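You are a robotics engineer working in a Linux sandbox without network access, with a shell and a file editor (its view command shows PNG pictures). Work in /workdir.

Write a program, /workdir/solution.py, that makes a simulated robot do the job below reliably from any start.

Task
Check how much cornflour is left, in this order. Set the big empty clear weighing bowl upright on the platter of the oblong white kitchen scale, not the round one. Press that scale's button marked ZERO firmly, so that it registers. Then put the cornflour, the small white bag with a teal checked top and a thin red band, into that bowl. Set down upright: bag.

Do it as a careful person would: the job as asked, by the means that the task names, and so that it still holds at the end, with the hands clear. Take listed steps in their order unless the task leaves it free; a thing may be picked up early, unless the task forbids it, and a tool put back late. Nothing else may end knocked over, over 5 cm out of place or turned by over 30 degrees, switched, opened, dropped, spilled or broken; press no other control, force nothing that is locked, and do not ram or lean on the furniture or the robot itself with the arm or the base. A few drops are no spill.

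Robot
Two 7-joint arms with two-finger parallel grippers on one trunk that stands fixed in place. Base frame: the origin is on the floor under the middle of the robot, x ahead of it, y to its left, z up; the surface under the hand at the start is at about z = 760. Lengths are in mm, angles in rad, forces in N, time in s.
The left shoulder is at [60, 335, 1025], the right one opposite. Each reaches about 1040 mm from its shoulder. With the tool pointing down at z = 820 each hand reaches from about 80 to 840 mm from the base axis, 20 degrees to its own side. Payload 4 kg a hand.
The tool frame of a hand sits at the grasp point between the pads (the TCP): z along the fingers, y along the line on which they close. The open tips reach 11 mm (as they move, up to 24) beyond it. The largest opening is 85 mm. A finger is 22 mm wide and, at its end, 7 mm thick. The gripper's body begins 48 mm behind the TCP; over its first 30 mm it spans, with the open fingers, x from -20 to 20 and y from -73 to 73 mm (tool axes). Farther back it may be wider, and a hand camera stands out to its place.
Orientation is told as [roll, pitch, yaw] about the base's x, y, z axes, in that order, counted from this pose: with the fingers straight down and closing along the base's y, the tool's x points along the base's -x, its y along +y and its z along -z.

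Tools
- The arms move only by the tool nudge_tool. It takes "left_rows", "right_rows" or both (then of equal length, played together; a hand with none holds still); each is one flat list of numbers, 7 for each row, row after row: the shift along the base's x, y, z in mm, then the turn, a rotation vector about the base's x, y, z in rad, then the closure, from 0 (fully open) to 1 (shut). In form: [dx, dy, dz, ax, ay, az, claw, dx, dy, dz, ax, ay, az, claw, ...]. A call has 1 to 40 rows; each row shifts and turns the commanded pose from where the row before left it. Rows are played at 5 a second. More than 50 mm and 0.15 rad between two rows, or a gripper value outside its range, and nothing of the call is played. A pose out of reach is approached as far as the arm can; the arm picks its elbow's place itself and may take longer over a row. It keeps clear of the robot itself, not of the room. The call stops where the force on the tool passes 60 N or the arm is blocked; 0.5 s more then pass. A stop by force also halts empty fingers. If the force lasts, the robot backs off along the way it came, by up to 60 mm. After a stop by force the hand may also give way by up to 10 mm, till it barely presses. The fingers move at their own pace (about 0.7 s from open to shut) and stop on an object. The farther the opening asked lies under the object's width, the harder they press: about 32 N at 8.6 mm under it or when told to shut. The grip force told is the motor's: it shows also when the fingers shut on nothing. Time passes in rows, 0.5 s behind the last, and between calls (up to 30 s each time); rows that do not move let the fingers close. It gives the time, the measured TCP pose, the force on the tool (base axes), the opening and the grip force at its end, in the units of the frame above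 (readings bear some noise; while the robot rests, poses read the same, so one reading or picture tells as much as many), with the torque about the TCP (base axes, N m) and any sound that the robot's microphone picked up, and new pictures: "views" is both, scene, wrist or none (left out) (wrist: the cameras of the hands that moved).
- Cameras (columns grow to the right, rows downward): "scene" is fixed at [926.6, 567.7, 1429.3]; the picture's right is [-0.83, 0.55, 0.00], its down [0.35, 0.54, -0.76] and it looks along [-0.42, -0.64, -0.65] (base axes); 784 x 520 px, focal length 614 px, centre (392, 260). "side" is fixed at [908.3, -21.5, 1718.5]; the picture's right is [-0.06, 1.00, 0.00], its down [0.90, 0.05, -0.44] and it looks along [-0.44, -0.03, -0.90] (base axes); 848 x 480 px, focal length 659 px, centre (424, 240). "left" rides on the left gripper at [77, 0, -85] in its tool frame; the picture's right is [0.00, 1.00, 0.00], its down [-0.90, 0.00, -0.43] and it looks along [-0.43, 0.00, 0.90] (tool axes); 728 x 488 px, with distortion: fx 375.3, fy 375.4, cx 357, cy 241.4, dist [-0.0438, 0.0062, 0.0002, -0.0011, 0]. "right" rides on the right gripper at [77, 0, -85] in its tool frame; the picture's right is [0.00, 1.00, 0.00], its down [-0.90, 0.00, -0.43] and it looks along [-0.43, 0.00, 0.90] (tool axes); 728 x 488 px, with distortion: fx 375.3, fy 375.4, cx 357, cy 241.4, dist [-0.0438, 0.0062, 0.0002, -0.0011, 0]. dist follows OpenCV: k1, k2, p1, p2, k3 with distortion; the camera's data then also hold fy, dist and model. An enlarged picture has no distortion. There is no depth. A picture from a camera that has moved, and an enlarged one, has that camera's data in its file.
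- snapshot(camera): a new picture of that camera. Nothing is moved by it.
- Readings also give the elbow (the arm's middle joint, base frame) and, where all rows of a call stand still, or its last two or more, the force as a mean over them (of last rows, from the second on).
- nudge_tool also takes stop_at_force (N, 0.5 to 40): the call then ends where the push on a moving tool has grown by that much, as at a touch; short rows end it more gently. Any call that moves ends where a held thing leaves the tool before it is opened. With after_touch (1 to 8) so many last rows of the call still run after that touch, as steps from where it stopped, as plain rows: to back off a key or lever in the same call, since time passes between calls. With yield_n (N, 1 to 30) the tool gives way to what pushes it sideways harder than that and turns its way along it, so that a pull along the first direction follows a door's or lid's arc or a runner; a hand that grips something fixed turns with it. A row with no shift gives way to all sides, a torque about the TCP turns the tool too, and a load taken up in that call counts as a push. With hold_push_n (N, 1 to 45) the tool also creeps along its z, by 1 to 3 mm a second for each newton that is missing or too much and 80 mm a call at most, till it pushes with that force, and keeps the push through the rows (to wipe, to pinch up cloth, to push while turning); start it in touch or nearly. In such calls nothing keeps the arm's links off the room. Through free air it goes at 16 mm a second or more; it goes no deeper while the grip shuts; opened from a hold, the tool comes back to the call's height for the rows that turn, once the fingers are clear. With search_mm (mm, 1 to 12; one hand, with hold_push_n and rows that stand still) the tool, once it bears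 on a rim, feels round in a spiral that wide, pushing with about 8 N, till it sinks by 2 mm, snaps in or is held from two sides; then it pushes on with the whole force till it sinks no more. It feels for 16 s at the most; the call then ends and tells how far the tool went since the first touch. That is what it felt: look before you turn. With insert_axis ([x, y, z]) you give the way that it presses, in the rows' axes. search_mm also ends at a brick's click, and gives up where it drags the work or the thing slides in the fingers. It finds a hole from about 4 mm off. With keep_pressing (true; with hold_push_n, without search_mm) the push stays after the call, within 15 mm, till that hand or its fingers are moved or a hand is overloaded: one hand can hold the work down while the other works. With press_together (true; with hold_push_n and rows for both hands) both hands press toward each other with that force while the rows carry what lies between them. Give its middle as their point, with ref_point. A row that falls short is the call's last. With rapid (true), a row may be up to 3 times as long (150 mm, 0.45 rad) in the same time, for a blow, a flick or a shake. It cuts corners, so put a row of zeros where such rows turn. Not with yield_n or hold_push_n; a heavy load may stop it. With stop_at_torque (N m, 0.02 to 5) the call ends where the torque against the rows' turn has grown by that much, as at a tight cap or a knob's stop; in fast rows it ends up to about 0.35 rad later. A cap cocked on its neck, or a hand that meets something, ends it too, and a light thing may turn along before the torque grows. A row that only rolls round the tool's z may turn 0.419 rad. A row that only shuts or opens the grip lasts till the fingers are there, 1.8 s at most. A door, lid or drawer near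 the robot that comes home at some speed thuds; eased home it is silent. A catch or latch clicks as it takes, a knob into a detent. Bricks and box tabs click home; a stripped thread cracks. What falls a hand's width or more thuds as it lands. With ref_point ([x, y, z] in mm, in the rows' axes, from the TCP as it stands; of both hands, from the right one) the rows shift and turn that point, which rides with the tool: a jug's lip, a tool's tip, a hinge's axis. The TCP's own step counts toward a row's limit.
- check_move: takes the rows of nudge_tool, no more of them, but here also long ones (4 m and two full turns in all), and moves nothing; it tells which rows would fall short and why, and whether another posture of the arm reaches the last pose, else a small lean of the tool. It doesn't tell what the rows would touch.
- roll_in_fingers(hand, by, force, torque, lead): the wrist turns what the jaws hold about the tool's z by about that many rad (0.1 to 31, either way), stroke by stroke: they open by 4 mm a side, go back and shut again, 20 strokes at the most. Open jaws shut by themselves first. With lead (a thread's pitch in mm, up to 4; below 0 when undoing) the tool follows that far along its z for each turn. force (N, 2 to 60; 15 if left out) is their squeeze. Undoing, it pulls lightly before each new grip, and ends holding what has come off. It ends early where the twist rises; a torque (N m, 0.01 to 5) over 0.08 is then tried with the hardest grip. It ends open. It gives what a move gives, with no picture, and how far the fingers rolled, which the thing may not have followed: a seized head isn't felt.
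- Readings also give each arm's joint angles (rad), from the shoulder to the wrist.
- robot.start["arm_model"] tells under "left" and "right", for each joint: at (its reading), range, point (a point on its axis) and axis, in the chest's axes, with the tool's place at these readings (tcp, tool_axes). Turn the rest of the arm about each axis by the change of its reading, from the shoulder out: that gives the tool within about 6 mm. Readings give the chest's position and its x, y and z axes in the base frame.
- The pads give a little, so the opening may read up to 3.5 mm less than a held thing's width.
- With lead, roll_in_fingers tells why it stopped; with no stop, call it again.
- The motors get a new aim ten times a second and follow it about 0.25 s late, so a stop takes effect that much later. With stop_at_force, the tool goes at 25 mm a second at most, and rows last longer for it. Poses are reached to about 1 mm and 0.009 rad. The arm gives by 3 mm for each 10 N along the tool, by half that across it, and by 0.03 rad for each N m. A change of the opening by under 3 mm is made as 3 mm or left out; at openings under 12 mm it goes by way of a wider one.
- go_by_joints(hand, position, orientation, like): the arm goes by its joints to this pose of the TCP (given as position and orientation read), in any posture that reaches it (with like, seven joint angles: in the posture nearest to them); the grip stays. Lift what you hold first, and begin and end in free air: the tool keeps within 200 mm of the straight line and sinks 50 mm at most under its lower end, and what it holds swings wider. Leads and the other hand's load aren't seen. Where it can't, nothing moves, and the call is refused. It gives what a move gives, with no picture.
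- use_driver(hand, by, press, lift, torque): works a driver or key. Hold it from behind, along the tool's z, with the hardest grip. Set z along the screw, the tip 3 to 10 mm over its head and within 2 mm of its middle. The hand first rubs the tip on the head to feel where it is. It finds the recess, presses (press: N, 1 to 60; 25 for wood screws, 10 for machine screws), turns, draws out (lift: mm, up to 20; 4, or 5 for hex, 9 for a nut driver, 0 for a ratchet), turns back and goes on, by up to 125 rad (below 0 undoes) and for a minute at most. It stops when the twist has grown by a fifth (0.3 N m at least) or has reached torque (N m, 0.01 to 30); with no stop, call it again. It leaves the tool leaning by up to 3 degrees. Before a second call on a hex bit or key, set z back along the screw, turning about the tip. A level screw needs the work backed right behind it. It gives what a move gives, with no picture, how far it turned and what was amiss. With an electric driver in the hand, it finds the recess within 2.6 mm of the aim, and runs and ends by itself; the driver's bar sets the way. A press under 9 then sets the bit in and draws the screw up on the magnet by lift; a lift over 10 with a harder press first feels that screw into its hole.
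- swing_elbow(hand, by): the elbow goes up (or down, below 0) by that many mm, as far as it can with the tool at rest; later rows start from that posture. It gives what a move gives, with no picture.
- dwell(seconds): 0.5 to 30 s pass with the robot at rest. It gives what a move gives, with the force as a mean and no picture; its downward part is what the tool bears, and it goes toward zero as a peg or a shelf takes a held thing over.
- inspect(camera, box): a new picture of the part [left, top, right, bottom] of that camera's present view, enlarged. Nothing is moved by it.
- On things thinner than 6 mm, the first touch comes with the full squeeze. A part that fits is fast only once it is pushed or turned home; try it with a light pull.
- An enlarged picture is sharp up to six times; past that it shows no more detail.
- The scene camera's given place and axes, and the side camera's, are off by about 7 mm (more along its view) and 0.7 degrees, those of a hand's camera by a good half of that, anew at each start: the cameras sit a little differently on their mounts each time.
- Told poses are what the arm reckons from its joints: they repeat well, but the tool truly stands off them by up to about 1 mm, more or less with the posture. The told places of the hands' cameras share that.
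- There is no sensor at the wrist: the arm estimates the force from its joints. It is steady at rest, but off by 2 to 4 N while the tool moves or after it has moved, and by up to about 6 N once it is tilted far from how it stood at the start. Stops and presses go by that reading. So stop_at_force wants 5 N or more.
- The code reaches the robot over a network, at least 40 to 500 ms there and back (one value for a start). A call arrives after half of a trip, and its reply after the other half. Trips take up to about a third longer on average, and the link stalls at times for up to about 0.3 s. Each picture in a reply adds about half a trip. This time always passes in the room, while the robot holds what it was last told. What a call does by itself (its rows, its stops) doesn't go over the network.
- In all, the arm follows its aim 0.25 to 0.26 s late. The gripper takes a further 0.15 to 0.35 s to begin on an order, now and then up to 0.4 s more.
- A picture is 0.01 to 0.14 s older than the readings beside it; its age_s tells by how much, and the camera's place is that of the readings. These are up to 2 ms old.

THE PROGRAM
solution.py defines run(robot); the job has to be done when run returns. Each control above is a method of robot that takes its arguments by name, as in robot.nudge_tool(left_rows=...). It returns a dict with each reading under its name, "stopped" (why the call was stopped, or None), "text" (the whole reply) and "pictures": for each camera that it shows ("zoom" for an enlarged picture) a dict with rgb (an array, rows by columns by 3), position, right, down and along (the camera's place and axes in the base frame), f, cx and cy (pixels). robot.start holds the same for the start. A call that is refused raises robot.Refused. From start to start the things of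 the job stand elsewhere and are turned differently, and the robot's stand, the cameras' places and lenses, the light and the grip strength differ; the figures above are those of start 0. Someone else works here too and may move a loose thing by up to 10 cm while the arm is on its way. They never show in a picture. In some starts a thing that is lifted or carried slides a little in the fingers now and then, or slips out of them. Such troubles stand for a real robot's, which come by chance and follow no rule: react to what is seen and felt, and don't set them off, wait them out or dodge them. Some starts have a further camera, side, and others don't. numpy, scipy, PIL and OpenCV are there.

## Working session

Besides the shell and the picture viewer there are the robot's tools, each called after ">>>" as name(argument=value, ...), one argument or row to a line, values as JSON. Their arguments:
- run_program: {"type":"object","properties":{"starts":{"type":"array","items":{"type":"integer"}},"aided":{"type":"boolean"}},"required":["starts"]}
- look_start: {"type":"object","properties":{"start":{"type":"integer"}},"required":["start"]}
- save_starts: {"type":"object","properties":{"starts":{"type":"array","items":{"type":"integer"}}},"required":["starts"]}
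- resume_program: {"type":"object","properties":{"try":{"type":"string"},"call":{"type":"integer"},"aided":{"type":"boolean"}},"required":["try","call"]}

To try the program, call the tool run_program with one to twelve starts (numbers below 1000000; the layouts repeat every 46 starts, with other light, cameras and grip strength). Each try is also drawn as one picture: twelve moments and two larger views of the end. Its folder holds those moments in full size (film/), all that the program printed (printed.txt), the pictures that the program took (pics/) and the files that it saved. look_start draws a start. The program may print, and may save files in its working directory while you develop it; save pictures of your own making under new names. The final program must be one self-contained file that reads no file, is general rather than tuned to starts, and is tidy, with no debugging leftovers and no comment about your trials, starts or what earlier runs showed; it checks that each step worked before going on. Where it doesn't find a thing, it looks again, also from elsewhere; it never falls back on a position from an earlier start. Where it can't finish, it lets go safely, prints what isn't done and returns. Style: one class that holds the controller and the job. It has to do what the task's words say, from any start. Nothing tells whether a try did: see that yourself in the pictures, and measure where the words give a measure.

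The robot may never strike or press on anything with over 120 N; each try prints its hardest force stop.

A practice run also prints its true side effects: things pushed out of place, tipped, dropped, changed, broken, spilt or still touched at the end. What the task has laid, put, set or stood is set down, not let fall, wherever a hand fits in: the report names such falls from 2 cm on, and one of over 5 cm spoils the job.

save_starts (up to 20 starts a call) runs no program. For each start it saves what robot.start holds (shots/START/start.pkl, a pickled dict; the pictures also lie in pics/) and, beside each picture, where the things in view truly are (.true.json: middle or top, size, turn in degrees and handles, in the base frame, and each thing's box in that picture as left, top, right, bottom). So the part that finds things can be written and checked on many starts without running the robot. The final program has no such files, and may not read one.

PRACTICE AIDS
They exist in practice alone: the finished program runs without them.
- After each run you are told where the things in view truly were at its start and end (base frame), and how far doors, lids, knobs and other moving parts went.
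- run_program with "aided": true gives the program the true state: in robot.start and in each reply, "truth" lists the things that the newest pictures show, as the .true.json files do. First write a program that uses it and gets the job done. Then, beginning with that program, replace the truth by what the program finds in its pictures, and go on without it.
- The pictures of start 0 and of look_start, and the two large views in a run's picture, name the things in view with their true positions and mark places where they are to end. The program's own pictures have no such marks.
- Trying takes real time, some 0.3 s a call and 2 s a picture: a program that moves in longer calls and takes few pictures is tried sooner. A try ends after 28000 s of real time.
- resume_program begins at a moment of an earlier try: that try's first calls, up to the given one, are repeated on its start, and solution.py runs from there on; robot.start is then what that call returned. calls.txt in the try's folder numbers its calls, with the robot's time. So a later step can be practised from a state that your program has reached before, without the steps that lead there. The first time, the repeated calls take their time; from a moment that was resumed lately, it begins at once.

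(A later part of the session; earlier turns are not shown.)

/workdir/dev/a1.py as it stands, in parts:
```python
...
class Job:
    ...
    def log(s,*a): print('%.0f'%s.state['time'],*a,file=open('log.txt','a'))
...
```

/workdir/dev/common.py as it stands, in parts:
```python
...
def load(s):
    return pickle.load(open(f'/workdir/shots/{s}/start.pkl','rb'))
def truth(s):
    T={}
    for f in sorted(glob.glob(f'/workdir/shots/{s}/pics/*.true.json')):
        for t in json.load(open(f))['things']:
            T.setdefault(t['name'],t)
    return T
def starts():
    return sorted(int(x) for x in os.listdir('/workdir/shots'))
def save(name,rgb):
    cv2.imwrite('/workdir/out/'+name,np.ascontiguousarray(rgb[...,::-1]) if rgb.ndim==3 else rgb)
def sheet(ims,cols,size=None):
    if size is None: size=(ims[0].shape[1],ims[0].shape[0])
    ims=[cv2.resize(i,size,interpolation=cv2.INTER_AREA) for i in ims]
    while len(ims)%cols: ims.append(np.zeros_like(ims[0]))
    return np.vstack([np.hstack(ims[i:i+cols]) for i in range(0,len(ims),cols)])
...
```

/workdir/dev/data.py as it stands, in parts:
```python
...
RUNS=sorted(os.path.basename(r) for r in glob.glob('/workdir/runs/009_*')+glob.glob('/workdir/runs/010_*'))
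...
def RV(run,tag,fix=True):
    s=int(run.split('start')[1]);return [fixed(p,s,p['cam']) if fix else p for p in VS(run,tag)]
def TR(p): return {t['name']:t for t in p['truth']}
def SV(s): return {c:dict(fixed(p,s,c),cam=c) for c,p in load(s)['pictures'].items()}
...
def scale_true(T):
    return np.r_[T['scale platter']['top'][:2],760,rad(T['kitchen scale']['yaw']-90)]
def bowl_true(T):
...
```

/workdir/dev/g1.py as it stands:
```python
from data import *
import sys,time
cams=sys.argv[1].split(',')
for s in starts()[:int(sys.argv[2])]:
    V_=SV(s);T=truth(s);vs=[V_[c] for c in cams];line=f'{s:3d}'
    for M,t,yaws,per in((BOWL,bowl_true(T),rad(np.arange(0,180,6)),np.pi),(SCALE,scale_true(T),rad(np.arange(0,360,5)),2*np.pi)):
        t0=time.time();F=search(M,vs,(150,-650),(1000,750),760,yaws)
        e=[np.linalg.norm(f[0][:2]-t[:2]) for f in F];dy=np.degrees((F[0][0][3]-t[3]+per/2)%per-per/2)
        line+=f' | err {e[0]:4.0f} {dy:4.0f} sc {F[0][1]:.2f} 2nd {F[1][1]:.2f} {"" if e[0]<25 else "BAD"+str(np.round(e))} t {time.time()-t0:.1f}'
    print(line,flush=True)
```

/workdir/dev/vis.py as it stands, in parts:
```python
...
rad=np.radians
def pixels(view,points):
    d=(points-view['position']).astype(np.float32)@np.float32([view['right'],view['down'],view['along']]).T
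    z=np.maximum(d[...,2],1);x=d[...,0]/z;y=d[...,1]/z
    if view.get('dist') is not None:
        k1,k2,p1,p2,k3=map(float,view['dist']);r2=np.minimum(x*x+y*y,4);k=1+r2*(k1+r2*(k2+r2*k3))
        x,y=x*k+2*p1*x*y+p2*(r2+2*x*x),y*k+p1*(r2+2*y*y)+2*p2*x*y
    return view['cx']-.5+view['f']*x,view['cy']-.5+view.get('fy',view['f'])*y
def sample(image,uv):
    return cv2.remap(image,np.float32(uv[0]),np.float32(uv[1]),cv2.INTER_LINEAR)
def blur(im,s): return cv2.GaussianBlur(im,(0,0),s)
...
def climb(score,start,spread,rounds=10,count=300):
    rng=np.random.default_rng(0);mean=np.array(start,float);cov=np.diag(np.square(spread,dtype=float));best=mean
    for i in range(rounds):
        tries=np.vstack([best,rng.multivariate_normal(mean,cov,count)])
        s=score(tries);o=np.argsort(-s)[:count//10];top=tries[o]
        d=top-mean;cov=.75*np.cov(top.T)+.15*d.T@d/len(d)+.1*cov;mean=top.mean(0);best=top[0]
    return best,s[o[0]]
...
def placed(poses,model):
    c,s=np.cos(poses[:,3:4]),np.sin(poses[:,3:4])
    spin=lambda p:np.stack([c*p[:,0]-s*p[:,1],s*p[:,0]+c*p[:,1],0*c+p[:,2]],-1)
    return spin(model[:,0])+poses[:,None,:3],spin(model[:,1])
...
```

```bash
cd /workdir/dev; python - <<'E'
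import re
s=open('data.py').read()
s=s.replace("""rad(T['kitchen scale']['yaw']-90)]""","""rad(T['scale platter']['yaw']+216)]""")
open('data.py','w').write(s)
E
export OMP_NUM_THREADS=1 OPENBLAS_NUM_THREADS=1; (python g1.py scene,left,right 52 > /tmp/g1a.txt &  python g1.py scene 52 > /tmp/g1b.txt; wait); paste <(sed 's/ t [0-9.]*//g' /tmp/g1a.txt) <(sed 's/ t [0-9.]*//g' /tmp/g1b.txt) | sed 's/err//g;s/sc //g;s/2nd //g;s/  */ /g'
```

```text
 0 | 2 -2 1.06 0.50 | 2 -1 0.81 0.49 	 0 | 3 -2 0.61 0.34 | 5 -1 0.52 0.27 
 1 | 3 1 0.97 0.43 | 6 -1 0.78 0.43 	 1 | 18 1 0.54 0.35 | 15 -1 0.43 0.27 
 2 | 2 -1 1.11 0.48 | 5 -1 0.92 0.53 	 2 | 10 -1 0.71 0.31 | 12 -1 0.56 0.30 
 3 | 4 -1 1.10 0.49 | 6 -1 0.99 0.52 	 3 | 6 -1 0.56 0.40 | 4 -1 0.57 0.29 
 4 | 2 -1 1.12 0.46 | 1 -1 0.94 0.56 	 4 | 6 -1 0.71 0.33 | 5 -1 0.63 0.30 
 5 | 6 -2 0.94 0.52 | 10 -1 0.78 0.40 	 5 | 28 4 0.67 0.35 BAD[ 28. 325. 367. 381.] | 27 -1 0.53 0.34 BAD[ 27. 313. 199. 122.]
 6 | 6 -1 1.08 0.51 | 6 -1 0.74 0.43 	 6 | 23 -1 0.71 0.34 | 21 -1 0.51 0.27 
 7 | 15 4 0.77 0.49 | 15 -1 0.65 0.35 	 7 | 32 -2 0.66 0.45 BAD[ 32. 447. 427. 398.] | 29 -1 0.60 0.32 BAD[ 29. 355. 164. 312.]
 8 | 9 -1 0.67 0.58 | 24 -1 0.64 0.37 	 8 | 43 -1 0.59 0.44 BAD[ 43. 389. 343. 505.] | 33 -1 0.55 0.28 BAD[ 33. 221. 396. 414.]
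 9 | 1 1 1.06 0.46 | 6 -1 0.88 0.47 	 9 | 12 -5 0.65 0.35 | 6 -1 0.61 0.28 
 10 | 1 2 1.04 0.43 | 3 -1 0.84 0.52 	 10 | 5 2 0.59 0.32 | 4 -1 0.46 0.31 
 11 | 0 -1 1.11 0.41 | 5 -1 0.74 0.46 	 11 | 10 -1 0.65 0.36 | 16 -1 0.50 0.29 
 12 | 3 1 0.61 0.39 | 3 -1 0.69 0.40 	 12 | 8 1 0.49 0.36 | 12 -1 0.49 0.28 
 13 | 1 -1 1.04 0.43 | 5 -1 0.74 0.44 	 13 | 6 -1 0.61 0.35 | 10 -1 0.43 0.27 
 14 | 4 0 1.13 0.45 | 1 -1 0.75 0.43 	 14 | 19 0 0.75 0.45 | 17 -1 0.54 0.29 
 15 | 3 0 1.20 0.43 | 2 -1 0.81 0.45 	 15 | 13 0 0.69 0.34 | 5 -1 0.54 0.28 
 16 | 7 -1 0.80 0.47 | 6 -1 0.88 0.46 	 16 | 26 -1 0.71 0.34 BAD[ 26. 450. 406. 464.] | 22 -1 0.59 0.27 
 17 | 2 -2 1.11 0.39 | 5 -1 0.66 0.41 	 17 | 17 -2 0.73 0.32 | 20 -1 0.48 0.29 
 18 | 3 -3 0.97 0.48 | 5 -1 0.87 0.47 	 18 | 12 -3 0.57 0.34 | 18 -1 0.44 0.25 
 19 | 3 -1 1.10 0.53 | 2 -1 0.93 0.53 	 19 | 11 -1 0.70 0.32 | 15 -1 0.50 0.30 
 20 | 2 -3 0.92 0.44 | 2 -1 0.78 0.49 	 20 | 4 -3 0.67 0.30 | 8 -1 0.54 0.29 
 21 | 6 -2 0.76 0.54 | 6 -1 0.80 0.49 	 21 | 6 -2 0.69 0.35 | 7 -1 0.53 0.31 
 22 | 1 2 1.10 0.41 | 3 -1 0.81 0.49 	 22 | 14 2 0.72 0.35 | 14 -1 0.56 0.27 
 23 | 7 1 1.03 0.48 | 6 -1 0.81 0.52 	 23 | 23 1 0.50 0.34 | 17 -1 0.55 0.27 
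 24 | 6 1 0.64 0.45 | 2 -1 0.92 0.57 	 24 | 6 1 0.64 0.40 | 6 -1 0.59 0.30 
 25 | 4 -1 1.24 0.51 | 9 -1 0.78 0.45 	 25 | 10 -1 0.69 0.40 | 9 -1 0.60 0.31 
 26 | 3 -3 0.93 0.45 | 4 -1 0.98 0.50 	 26 | 7 3 0.70 0.32 | 8 -1 0.57 0.28 
 27 | 4 -2 1.13 0.48 | 6 -1 0.83 0.53 	 27 | 19 -2 0.64 0.33 | 14 -1 0.54 0.29 
 28 | 7 -2 0.73 0.42 | 5 -1 0.76 0.45 	 28 | 12 -2 0.66 0.36 | 12 -1 0.49 0.29 
 29 | 4 -1 0.97 0.48 | 5 -1 0.85 0.46 	 29 | 16 -1 0.64 0.35 | 22 -1 0.49 0.28 
 30 | 8 -4 0.94 0.44 | 9 -1 0.69 0.48 	 30 | 21 2 0.60 0.34 | 27 -1 0.46 0.29 BAD[ 27. 205. 570. 363.]
 31 | 3 0 1.04 0.47 | 1 -1 0.78 0.48 	 31 | 15 0 0.72 0.39 | 15 -1 0.52 0.31 
 32 | 6 -2 1.08 0.48 | 6 -1 0.88 0.54 	 32 | 24 -2 0.67 0.30 | 20 -1 0.56 0.30 
 33 | 7 0 1.00 0.43 | 1 -1 0.87 0.53 	 33 | 12 0 0.74 0.37 | 12 -1 0.56 0.29 
 34 | 7 -1 1.08 0.40 | 7 -1 0.76 0.45 	 34 | 10 -1 0.65 0.36 | 9 -1 0.56 0.27 
 35 | 3 0 0.88 0.46 | 2 -1 0.72 0.37 	 35 | 6 0 0.65 0.42 | 3 -1 0.57 0.29 
 36 | 3 -3 1.19 0.46 | 1 -1 0.76 0.47 	 36 | 18 3 0.68 0.32 | 10 -1 0.45 0.30 
 37 | 0 3 0.93 0.49 | 1 -1 0.84 0.50 	 37 | 3 3 0.54 0.31 | 4 -1 0.40 0.24 
 38 | 5 2 1.06 0.44 | 9 -1 0.78 0.43 	 38 | 5 2 0.71 0.35 | 9 -1 0.51 0.25 
 39 | 5 0 1.09 0.44 | 6 -1 0.73 0.45 	 39 | 21 0 0.63 0.38 | 21 -1 0.52 0.29 
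 40 | 2 -2 0.77 0.46 | 3 -1 0.79 0.46 	 40 | 8 -2 0.49 0.38 | 9 -1 0.50 0.29 
 41 | 1 -1 1.06 0.51 | 0 -1 0.93 0.53 	 41 | 11 -1 0.62 0.35 | 9 -1 0.56 0.29 
 42 | 2 1 1.17 0.39 | 4 -1 0.72 0.44 	 42 | 13 1 0.74 0.36 | 20 -1 0.51 0.29 
 43 | 3 3 0.85 0.51 | 4 -1 0.83 0.49 	 43 | 10 -3 0.51 0.34 | 16 -1 0.51 0.28 
 44 | 3 -1 0.73 0.46 | 5 -1 0.83 0.55 	 44 | 8 -1 0.64 0.36 | 9 -1 0.54 0.32 
 45 | 1 1 0.89 0.47 | 2 -1 0.76 0.49 	 45 | 8 -5 0.44 0.36 | 4 -1 0.43 0.26 
 46 | 3 4 1.06 0.49 | 6 -1 0.90 0.50 	 46 | 13 4 0.67 0.35 | 21 -1 0.57 0.31 
 47 | 3 1 1.04 0.48 | 7 -1 0.87 0.50 	 47 | 4 1 0.58 0.34 | 4 -1 0.54 0.29 
 53 | 3 -2 0.88 0.42 | 6 -1 0.55 0.37 	 53 | 7 4 0.62 0.37 | 6 -1 0.47 0.30 
 54 | 2 -1 0.91 0.44 | 2 -1 0.83 0.45 	 54 | 15 -1 0.73 0.35 | 12 -1 0.55 0.29 
 58 | 5 1 0.79 0.40 | 6 -1 0.77 0.45 	 58 | 11 1 0.69 0.37 | 13 -1 0.55 0.30 
 62 | 7 -1 0.76 0.48 | 2 -1 0.89 0.48 	 62 | 25 -1 0.60 0.43 BAD[ 25. 441. 375. 315.] | 17 -1 0.65 0.33 
```

```bash
cd /workdir/dev; cat > b1.py <<'E'
from data import *
def tints(view):
    L=np.log(blur(view['rgb'].astype(np.float32),.8)+12);g=L.mean(2)
    c=L-g[...,None];c-=np.median(c[g>np.percentile(g,60)],0)
    r,gr,b=c.transpose(2,0,1)
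    return (gr+b)/2-r-1.2*np.abs(gr-b-.0),r-np.maximum(gr,b)-np.abs(gr-b)
def bag_true(T):
    t=T['cornflour bag']
    return np.r_[t['centre'][:2],760,rad(t['yaw'])] if 'yaw' in t else np.r_[t['centre'][:2],np.array(t['corners'])[:,2].min(),0]
def crop(v,im,c,r=95,n=160):
    u,w=pixels(v,c[None]);k=r*v['f']/((c-v['position'])@v['along'])
    A=np.float32([[2*k/n,0,u[0]-k],[0,2*k/n,w[0]-k]]);return cv2.warpAffine(im,A,(n,n),flags=cv2.INTER_LINEAR|cv2.WARP_INVERSE_MAP)
if __name__=='__main__':
    ims=[]
    Vs=[(SV(s)[c],bag_true(truth(s))) for s in starts()[:48:2] for c in ('scene',)]+[(p,bag_true(TR(p))) for r in RUNS for t in('bag_hover','bag_set') for p in RV(r,t)][:24]
    for v,t in Vs:
        a,b=tints(v);m=np.dstack([np.clip(b*600,0,255),np.clip(a*800,0,255),np.clip(a*800,0,255)]).astype(np.uint8)
        ims+=[crop(v,v['rgb'],t[:3]+[0,0,60]),crop(v,m,t[:3]+[0,0,60])]
    save('a.png',sheet(ims,12))
E
python b1.py
```

```text
(no output)
```

View /workdir/out/a.png

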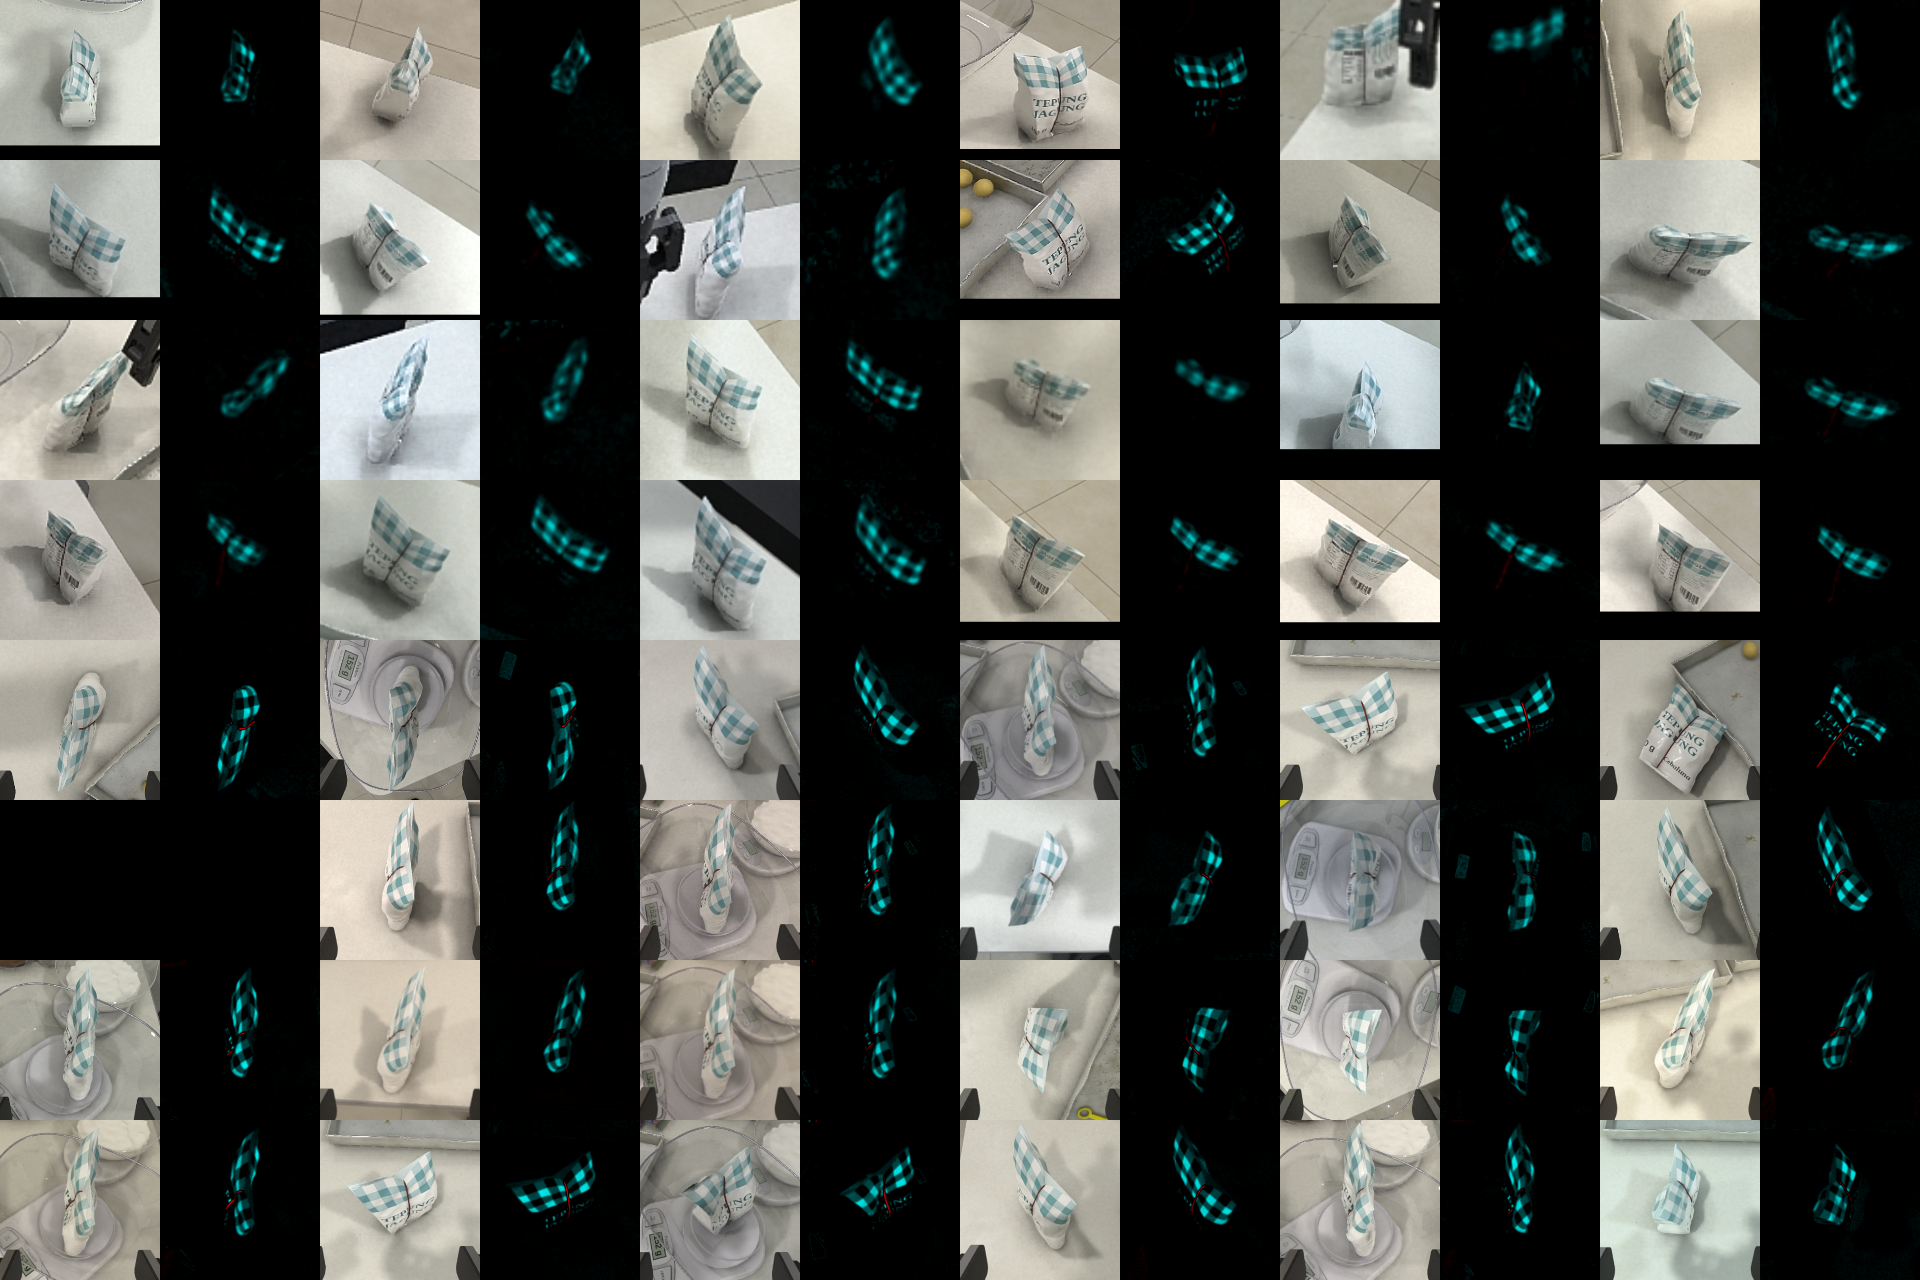

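```bash
cd /workdir/dev; cat >> vis.py <<'E'
def tealness(view):
    light=np.log(blur(view['rgb'].astype(np.float32),.8)+12);gray=light.mean(2)
    tint=light-gray[...,None];r,g,b=(tint-np.median(tint[gray>np.percentile(gray,60)],0)).transpose(2,0,1)
    return (g+b)/2-r-1.2*np.abs(g-b)
def disc(n): return cv2.getStructuringElement(cv2.MORPH_ELLIPSE,(n,n))
def teal_patch(view,teal,centre,reach,cell=1.25):
    """A virtual camera aimed at centre, and the checked cloth that it sees."""
    d=centre-view['position'];far=np.linalg.norm(d);along=d/far;right=np.cross(view['down'],along);right/=np.linalg.norm(right);down=np.cross(along,right)
    n=int(2*reach/cell);g=(np.arange(n)+.5-n/2)*cell
    uv=pixels(view,centre+g[None,:,None]*right+g[:,None,None]*down)
    t=sample(teal,uv);m=cv2.morphologyEx((t>.05).astype(np.uint8),cv2.MORPH_OPEN,disc(3))
    m=cv2.morphologyEx(m,cv2.MORPH_CLOSE,disc(11))
    return dict(position=view['position'],right=right,down=down,along=along,f=far/cell,cx=n/2,cy=n/2),m,t,uv
def band_surface(q):
    """q: stations x (seam, front, back) x 3"""
    pts=[]
    rings=[np.vstack([q[:,1],q[::-1,2],q[:1,1]]),np.vstack([q[:,0],q[::-1,0],q[:1,0]])]
    k=np.arange(len(rings[0]));s=np.arange(0,k[-1]+.01,.25)
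    lo,hi=[np.column_stack([np.interp(s,k,c) for c in r.T]) for r in rings]
    G=np.linspace(lo,hi,7)
    c=(G[1:,1:]+G[1:,:-1]+G[:-1,1:]+G[:-1,:-1])/4;n=np.cross(G[:-1,1:]-G[1:,:-1],G[1:,1:]-G[:-1,:-1])/2
    return np.stack([c.reshape(-1,3),n.reshape(-1,3)],1)
def overlap(cam,mask,total,points,normals):
    d=cam['position']-points;r2=(d*d).sum(-1)
    w=np.maximum((d*normals).sum(-1),0)*cam['f']**2/r2**1.5
    hit=np.minimum((w*sample(mask,pixels(cam,points))).sum(1),total)
    return 2*hit/(w.sum(1)+total)
E
cat > b2.py <<'E'
from b1 import *
Q0=np.array([[(-53,22,124),(-50,-2,88),(-50,14,88)],[(-27,13,110),(-28,-13,78),(-28,20,80)],[(0,2,95),(-3,-13,72),(-3,14,72)],[(22,3,99),(22,-14,72),(22,13,72)],[(42,4,104),(42,-8,73),(42,6,73)]],float)
def bagviews():
    out=[]
    for s in starts():
        T=truth(s)
        for c,v in SV(s).items():out.append((f'{s}{c}',v,bag_true(T)))
    for r in RUNS:
        for tag in('bag_hover','bag_near','bowl_hover','bowl_near','bowl_lift'):
            for p in RV(r,tag):
                if 'yaw' in TR(p).get('cornflour bag',{}):out.append((r+tag,p,bag_true(TR(p))))
    res=[]
    for n,v,t in out:
        c=t[:3]+[0,0,92];u,w=pixels(v,placed(t[None],band_surface(Q0))[0][0]);H,W=v['rgb'].shape[:2]
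        if u.min()<15 or u.max()>W-15 or w.min()<15 or w.max()>(H-15 if v.get('dist') is None else 330):continue
        cam,m,tt,uv=teal_patch(v,tealness(v),c,85)
        res.append(dict(n=n,cam=cam,m=m,t=t,rgb=sample(v['rgb'],uv),hand=v.get('dist') is not None))
    return res
if __name__=='__main__':
    B=bagviews();pickle.dump(B,open('/tmp/B.pkl','wb'));print(len(B),sum(b['hand'] for b in B))
    M=band_surface(Q0);ims=[]
    for b in [b for b in B if b['hand']][:60]+B[:24]:
        im=b['rgb'].copy();cs,_=cv2.findContours(b['m'],0,1);cv2.drawContours(im,cs,-1,(255,0,0),1);ims.append(im)
    save('a.png',sheet(ims,12,(160,160)))
E
python b2.py
```

```text
125 21
```

View /workdir/out/a.png

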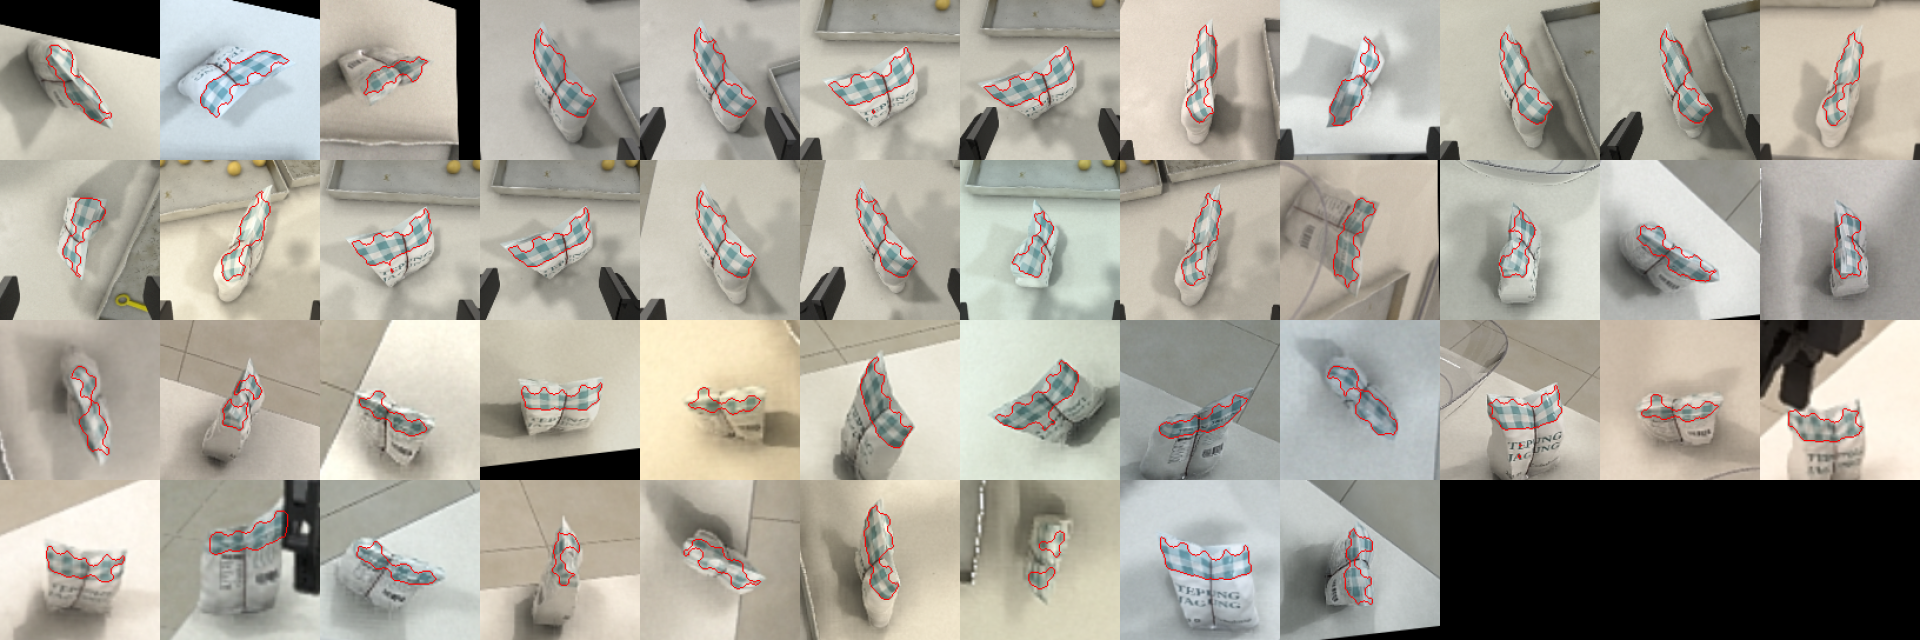

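```bash
cd /workdir/dev; python - <<'E'
s=open('vis.py').read()
a=s.index('def tealness');b=s.index('def band_surface')
s=s[:a]+'''def tealness(rgb):
    light=np.log(blur(rgb.astype(np.float32),.8)+12);gray=light.mean(2)
    tint=light-gray[...,None];r,g,b=(tint-np.median(tint[gray>=np.percentile(gray,60)],0)).transpose(2,0,1)
    return (g+b)/2-r-np.abs(g-b)
def disc(n): return cv2.getStructuringElement(cv2.MORPH_ELLIPSE,(n,n))
def cloth(rgb):
    t=tealness(rgb);m=cv2.morphologyEx((t>.028).astype(np.uint8),cv2.MORPH_OPEN,disc(4))
    n,lab=cv2.connectedComponents(m);keep=np.zeros(n,np.uint8);keep[np.unique(lab[t>.1])]=1;keep[0]=0
    return cv2.morphologyEx(keep[lab],cv2.MORPH_CLOSE,disc(15))
def close_up(view,centre,reach,cell=1.25):
    d=centre-view['position'];far=np.linalg.norm(d);along=d/far;right=np.cross(view['down'],along);right/=np.linalg.norm(right);down=np.cross(along,right)
    n=int(2*reach/cell);g=(np.arange(n)+.5-n/2)*cell
    uv=pixels(view,centre+g[None,:,None]*right+g[:,None,None]*down)
    return dict(position=view['position'],right=right,down=down,along=along,f=far/cell,cx=n/2,cy=n/2,rgb=sample(view['rgb'],uv))
'''+s[b:]
open('vis.py','w').write(s)
s=open('b2.py').read()
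s=s.replace("cam,m,tt,uv=teal_patch(v,tealness(v),c,85)","cam=close_up(v,c,100);m=cloth(cam['rgb'])").replace("rgb=sample(v['rgb'],uv)","rgb=cam['rgb']").replace("else 330","else 380")
open('b2.py','w').write(s)
E
python b2.py
cat > b3.py <<'E'
from b2 import *
B=pickle.load(open('/tmp/B.pkl','rb'))
for b in B:b['f']=blur(b['m'].astype(np.float32),1.2);b['tot']=b['f'].sum();b['p']=b['t'].copy()
def sc(b,P,M): return overlap(b['cam'],b['f'],b['tot'],*placed(P,M))
q=Q0.copy()
print('normal check',band_surface(q)[[3,-5]].round(1))
for it in range(4):
    M=band_surface(q)
    for b in B:
        if not b['hand']:
            A=np.array([b['cam']['right'],b['cam']['down']]);mk=lambda d:b['t']+np.c_[d@A,np.zeros(len(d))]
            b['p']=mk(climb(lambda d:sc(b,mk(d),M),[0,0],[10,10],6,100)[0][None])[0]
    def f(q):
        M=band_surface(q);S=np.array([sc(b,b['p'][None],M)[0] for b in B]);w=np.array([4 if b['hand'] else 1 for b in B])
        return (S*w).sum()/w.sum()-1e-5*((q-Q0)**2).sum()
    cur=f(q)
    for st in (3,1.5,1):
        for i in np.ndindex(q.shape):
            for d in(st,-st):
                r=q.copy();r[i]+=d;v=f(r)
                if v>cur:q,cur=r,v;break
    print(round(cur,3),q.round().astype(int).tolist(),flush=True)
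pickle.dump(q,open('/tmp/q.pkl','wb'))
E
python b3.py
```

```text
131 27
normal check [[[-30.7  -9.5  82. ]
  [ -3.6 -30.5  24.2]]

 [[-49.5  20.4 119.3]
  [  7.9  36.3  -5.7]]]
0.864 [[[-48, 22, 122], [-48, 0, 90], [-46, 18, 90]], [[-24, 18, 110], [-24, -8, 78], [-22, 26, 82]], [[0, 6, 100], [-1, -12, 70], [2, 14, 72]], [[20, 8, 101], [22, -20, 76], [20, 10, 74]], [[42, 4, 100], [45, -12, 72], [42, 3, 74]]]
0.887 [[[-50, 21, 122], [-46, 0, 90], [-44, 20, 90]], [[-24, 18, 112], [-21, -8, 79], [-22, 28, 84]], [[-5, 8, 101], [2, -10, 70], [2, 14, 73]], [[17, 10, 100], [21, -21, 78], [21, 10, 74]], [[45, 4, 100], [45, -11, 72], [40, 4, 74]]]
0.892 [[[-50, 21, 123], [-44, 0, 90], [-43, 22, 92]], [[-24, 18, 112], [-20, -8, 79], [-20, 28, 83]], [[-6, 8, 102], [3, -9, 70], [2, 14, 73]], [[16, 10, 102], [21, -21, 78], [22, 10, 74]], [[46, 4, 100], [46, -11, 74], [40, 4, 74]]]
0.893 [[[-50, 21, 123], [-44, 0, 90], [-42, 22, 92]], [[-24, 18, 112], [-20, -8, 80], [-18, 28, 83]], [[-6, 8, 102], [3, -9, 70], [2, 14, 73]], [[16, 10, 102], [21, -21, 78], [22, 10, 74]], [[46, 4, 100], [46, -11, 74], [40, 4, 74]]]
```

View /workdir/out/a.png

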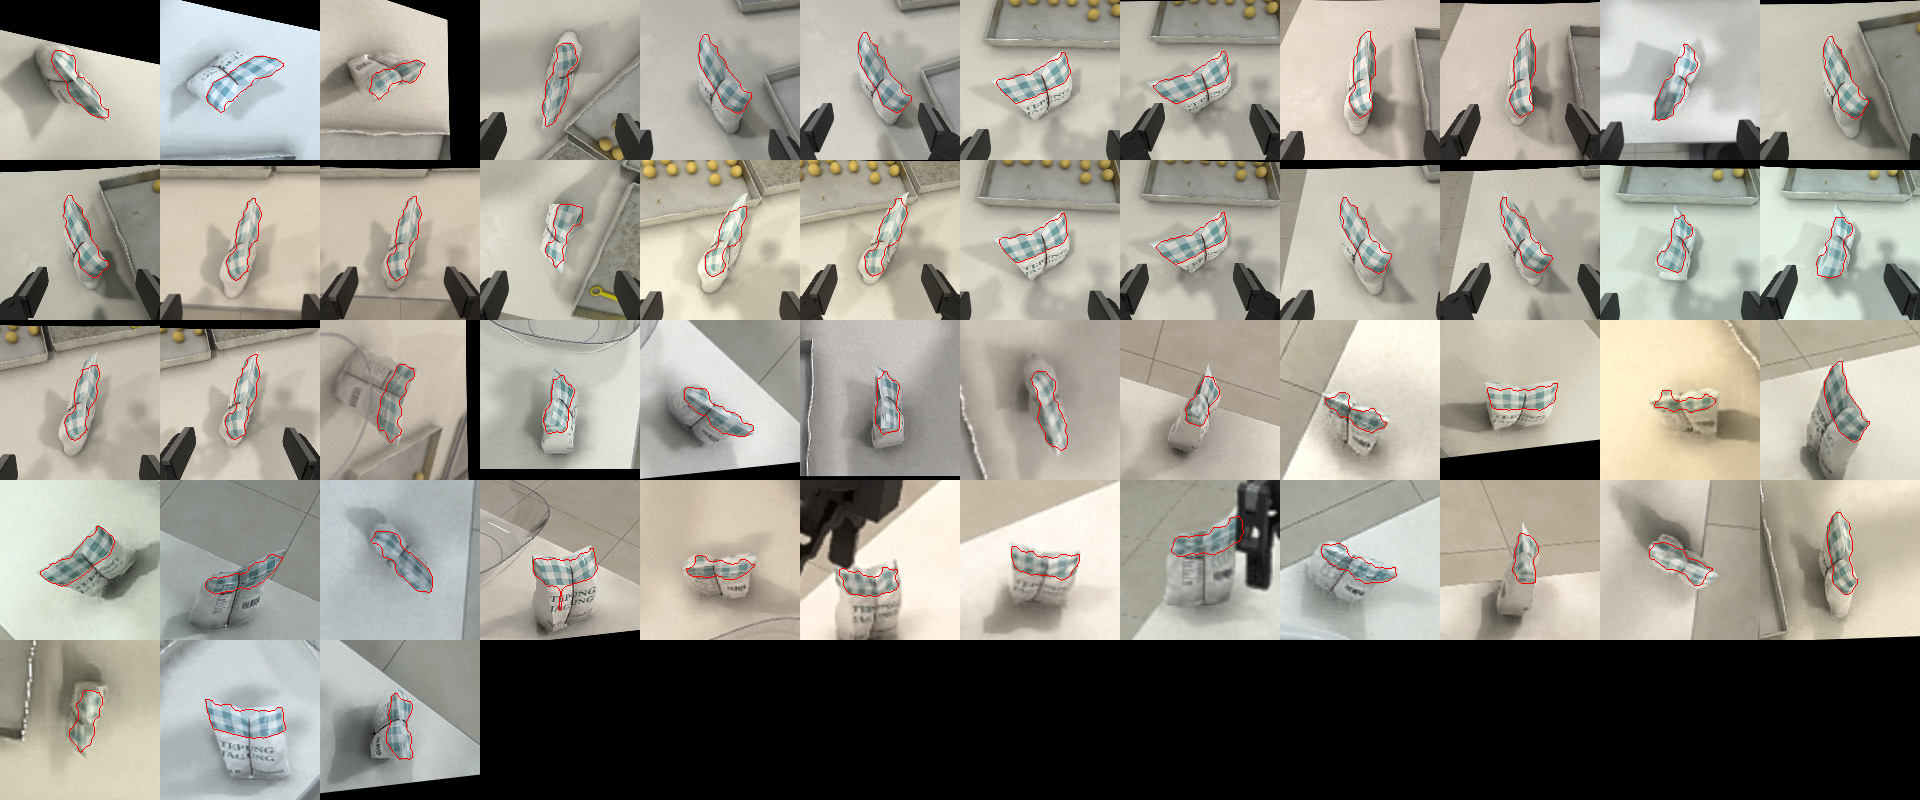

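```bash
cd /workdir/dev; cat >> vis.py <<'E'
BAG=band_surface(np.array([[[-50,21,123],[-44,0,90],[-43,22,92]],[[-24,18,112],[-20,-8,80],[-19,27,83]],[[-5,8,102],[2,-10,70],[2,14,73]],[[17,9,102],[21,-20,77],[22,10,74]],[[46,4,100],[46,-11,74],[40,4,74]]],float))
def ray(view,u,v):
    p=np.array([[[u+.5,v+.5]]],float);K=np.array([[view['f'],0,view['cx']],[0,view.get('fy',view['f']),view['cy']],[0,0,1.]])
    x,y=cv2.undistortPoints(p,K,view.get('dist'))[0,0]
    return view['along']+x*view['right']+y*view['down']
def on_level(view,u,v,z):
    d=ray(view,u,v);return view['position']+d*(z-view['position'][2])/min(d[2],-1e-3)
E
cat > b4.py <<'E'
from b2 import *
import time
B=pickle.load(open('/tmp/B.pkl','rb'))
def fit(bs,base=760):
    fs=[blur(b['m'].astype(np.float32),1.5) for b in bs]
    score=lambda P:np.mean([overlap(b['cam'],f,f.sum(),*placed(P,BAG)) for b,f in zip(bs,fs)],0)
    w,u=np.argwhere(bs[0]['m']).mean(0);c=on_level(bs[0]['cam'],u,w,base+91)
    yaws=rad(np.arange(0,360,10));G=np.array([[c[0]+a,c[1]+b,base,y] for y in yaws for a in(-6,0,6) for b in(-6,0,6)])
    G[:,:2]-=np.c_[-np.sin(G[:,3]),np.cos(G[:,3])]*5
    s=score(G);out=[]
    for k in range(2):
        g=G[s.argmax()];s[np.cos(G[:,3]-g[3])>0]=-1
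        out.append(climb(score,g,[5,5,0,.15],6,100))
    return sorted(out,key=lambda o:-o[1])
for hand in(True,False):
    E=[]
    for b in B:
        if b['hand']!=hand:continue
        t0=time.time();(P,s),(P2,s2)=fit([b]);e=P-b['t'];y=np.degrees((e[3]+np.pi)%(2*np.pi)-np.pi);E.append([*e[:2],(y+90)%180-90,abs(y)>90,s,s2])
        if hand or abs(y)>20:print(b['n'],np.round(E[-1],2),round(time.time()-t0,2))
    E=np.array(E,float);print(E.mean(0).round(2),E.std(0).round(2),np.abs(E).max(0).round(1),E[:,4].min())
E
python b4.py
```

```text
20left [-1.24 -0.32  0.87  0.    0.91  0.84] 0.04
26left [ 0.68 -0.89 -0.3   0.    0.94  0.8 ] 0.03
58left [1.38 3.82 0.01 0.   0.89 0.73] 0.03
009_start12bag_hover [2.92 1.1  0.27 0.   0.9  0.79] 0.03
009_start22bag_hover [ 2.2  -0.23 -0.21  0.    0.93  0.75] 0.03
009_start22bag_near [ 2.22  0.26 -0.83  0.    0.91  0.78] 0.03
009_start30bag_hover [-1.   -2.21  0.78  0.    0.94  0.78] 0.03
009_start30bag_near [-0.4  -1.63  0.43  0.    0.93  0.79] 0.03
010_start1bag_hover [2.53 1.48 0.73 0.   0.9  0.76] 0.04
010_start1bag_near [ 2.96  1.81 -0.06  0.    0.89  0.77] 0.03
010_start16bag_hover [-0.28 -0.89 -1.1   0.    0.9   0.84] 0.04
010_start19bag_hover [-0.91 -2.6  -1.19  0.    0.92  0.77] 0.03
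010_start19bag_near [ 0.06 -1.58 -1.39  0.    0.91  0.79] 0.03
010_start2bag_hover [-1.87 -0.93  0.19  0.    0.89  0.78] 0.03
010_start2bag_near [-2.01 -0.89 -0.23  0.    0.88  0.77] 0.03
010_start24bag_hover [-1.98  0.89 -2.88  0.    0.87  0.76] 0.03
010_start3bag_hover [-2.27 -1.79 -2.07  0.    0.85  0.78] 0.04
010_start3bag_near [-1.42 -2.94 -0.5   0.    0.86  0.76] 0.04
010_start30bag_hover [-0.83 -2.61  0.84  0.    0.93  0.79] 0.04
010_start30bag_near [-1.03 -1.99 -0.22  0.    0.92  0.81] 0.03
010_start34bag_hover [ 1.67 -0.62 -0.23  0.    0.91  0.78] 0.03
010_start34bag_near [ 1.92 -0.45  0.04  0.    0.88  0.82] 0.03
010_start4bag_hover [ 1.28 -0.82  0.07  0.    0.88  0.76] 0.04
010_start4bag_near [ 0.4   0.67 -0.39  0.    0.88  0.78] 0.04
010_start6bag_hover [-1.09  1.71 -1.15  0.    0.89  0.81] 0.03
010_start6bag_near [-0.23 -0.15 -0.39  0.    0.88  0.78] 0.04
010_start6bowl_lift [-0.12  0.78 -3.54  0.    0.9   0.8 ] 0.04
[ 0.13 -0.41 -0.46  0.    0.9   0.78] [1.6  1.56 1.05 0.   0.02 0.02] [3.  3.8 3.5 0.  0.9 0.8] 0.8541101339044497
26side [-15.5   36.16 -20.64   1.     0.76   0.7 ] 0.04
45side [ 2.56 -6.    4.6   1.    0.87  0.87] 0.03
[ 0.91 -0.1  -0.2   0.02  0.9   0.8 ] [ 7.88 11.24  2.63  0.14  0.05  0.06] [27.3 62.5 20.6  1.   1.   0.9] 0.6594100474620828
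```

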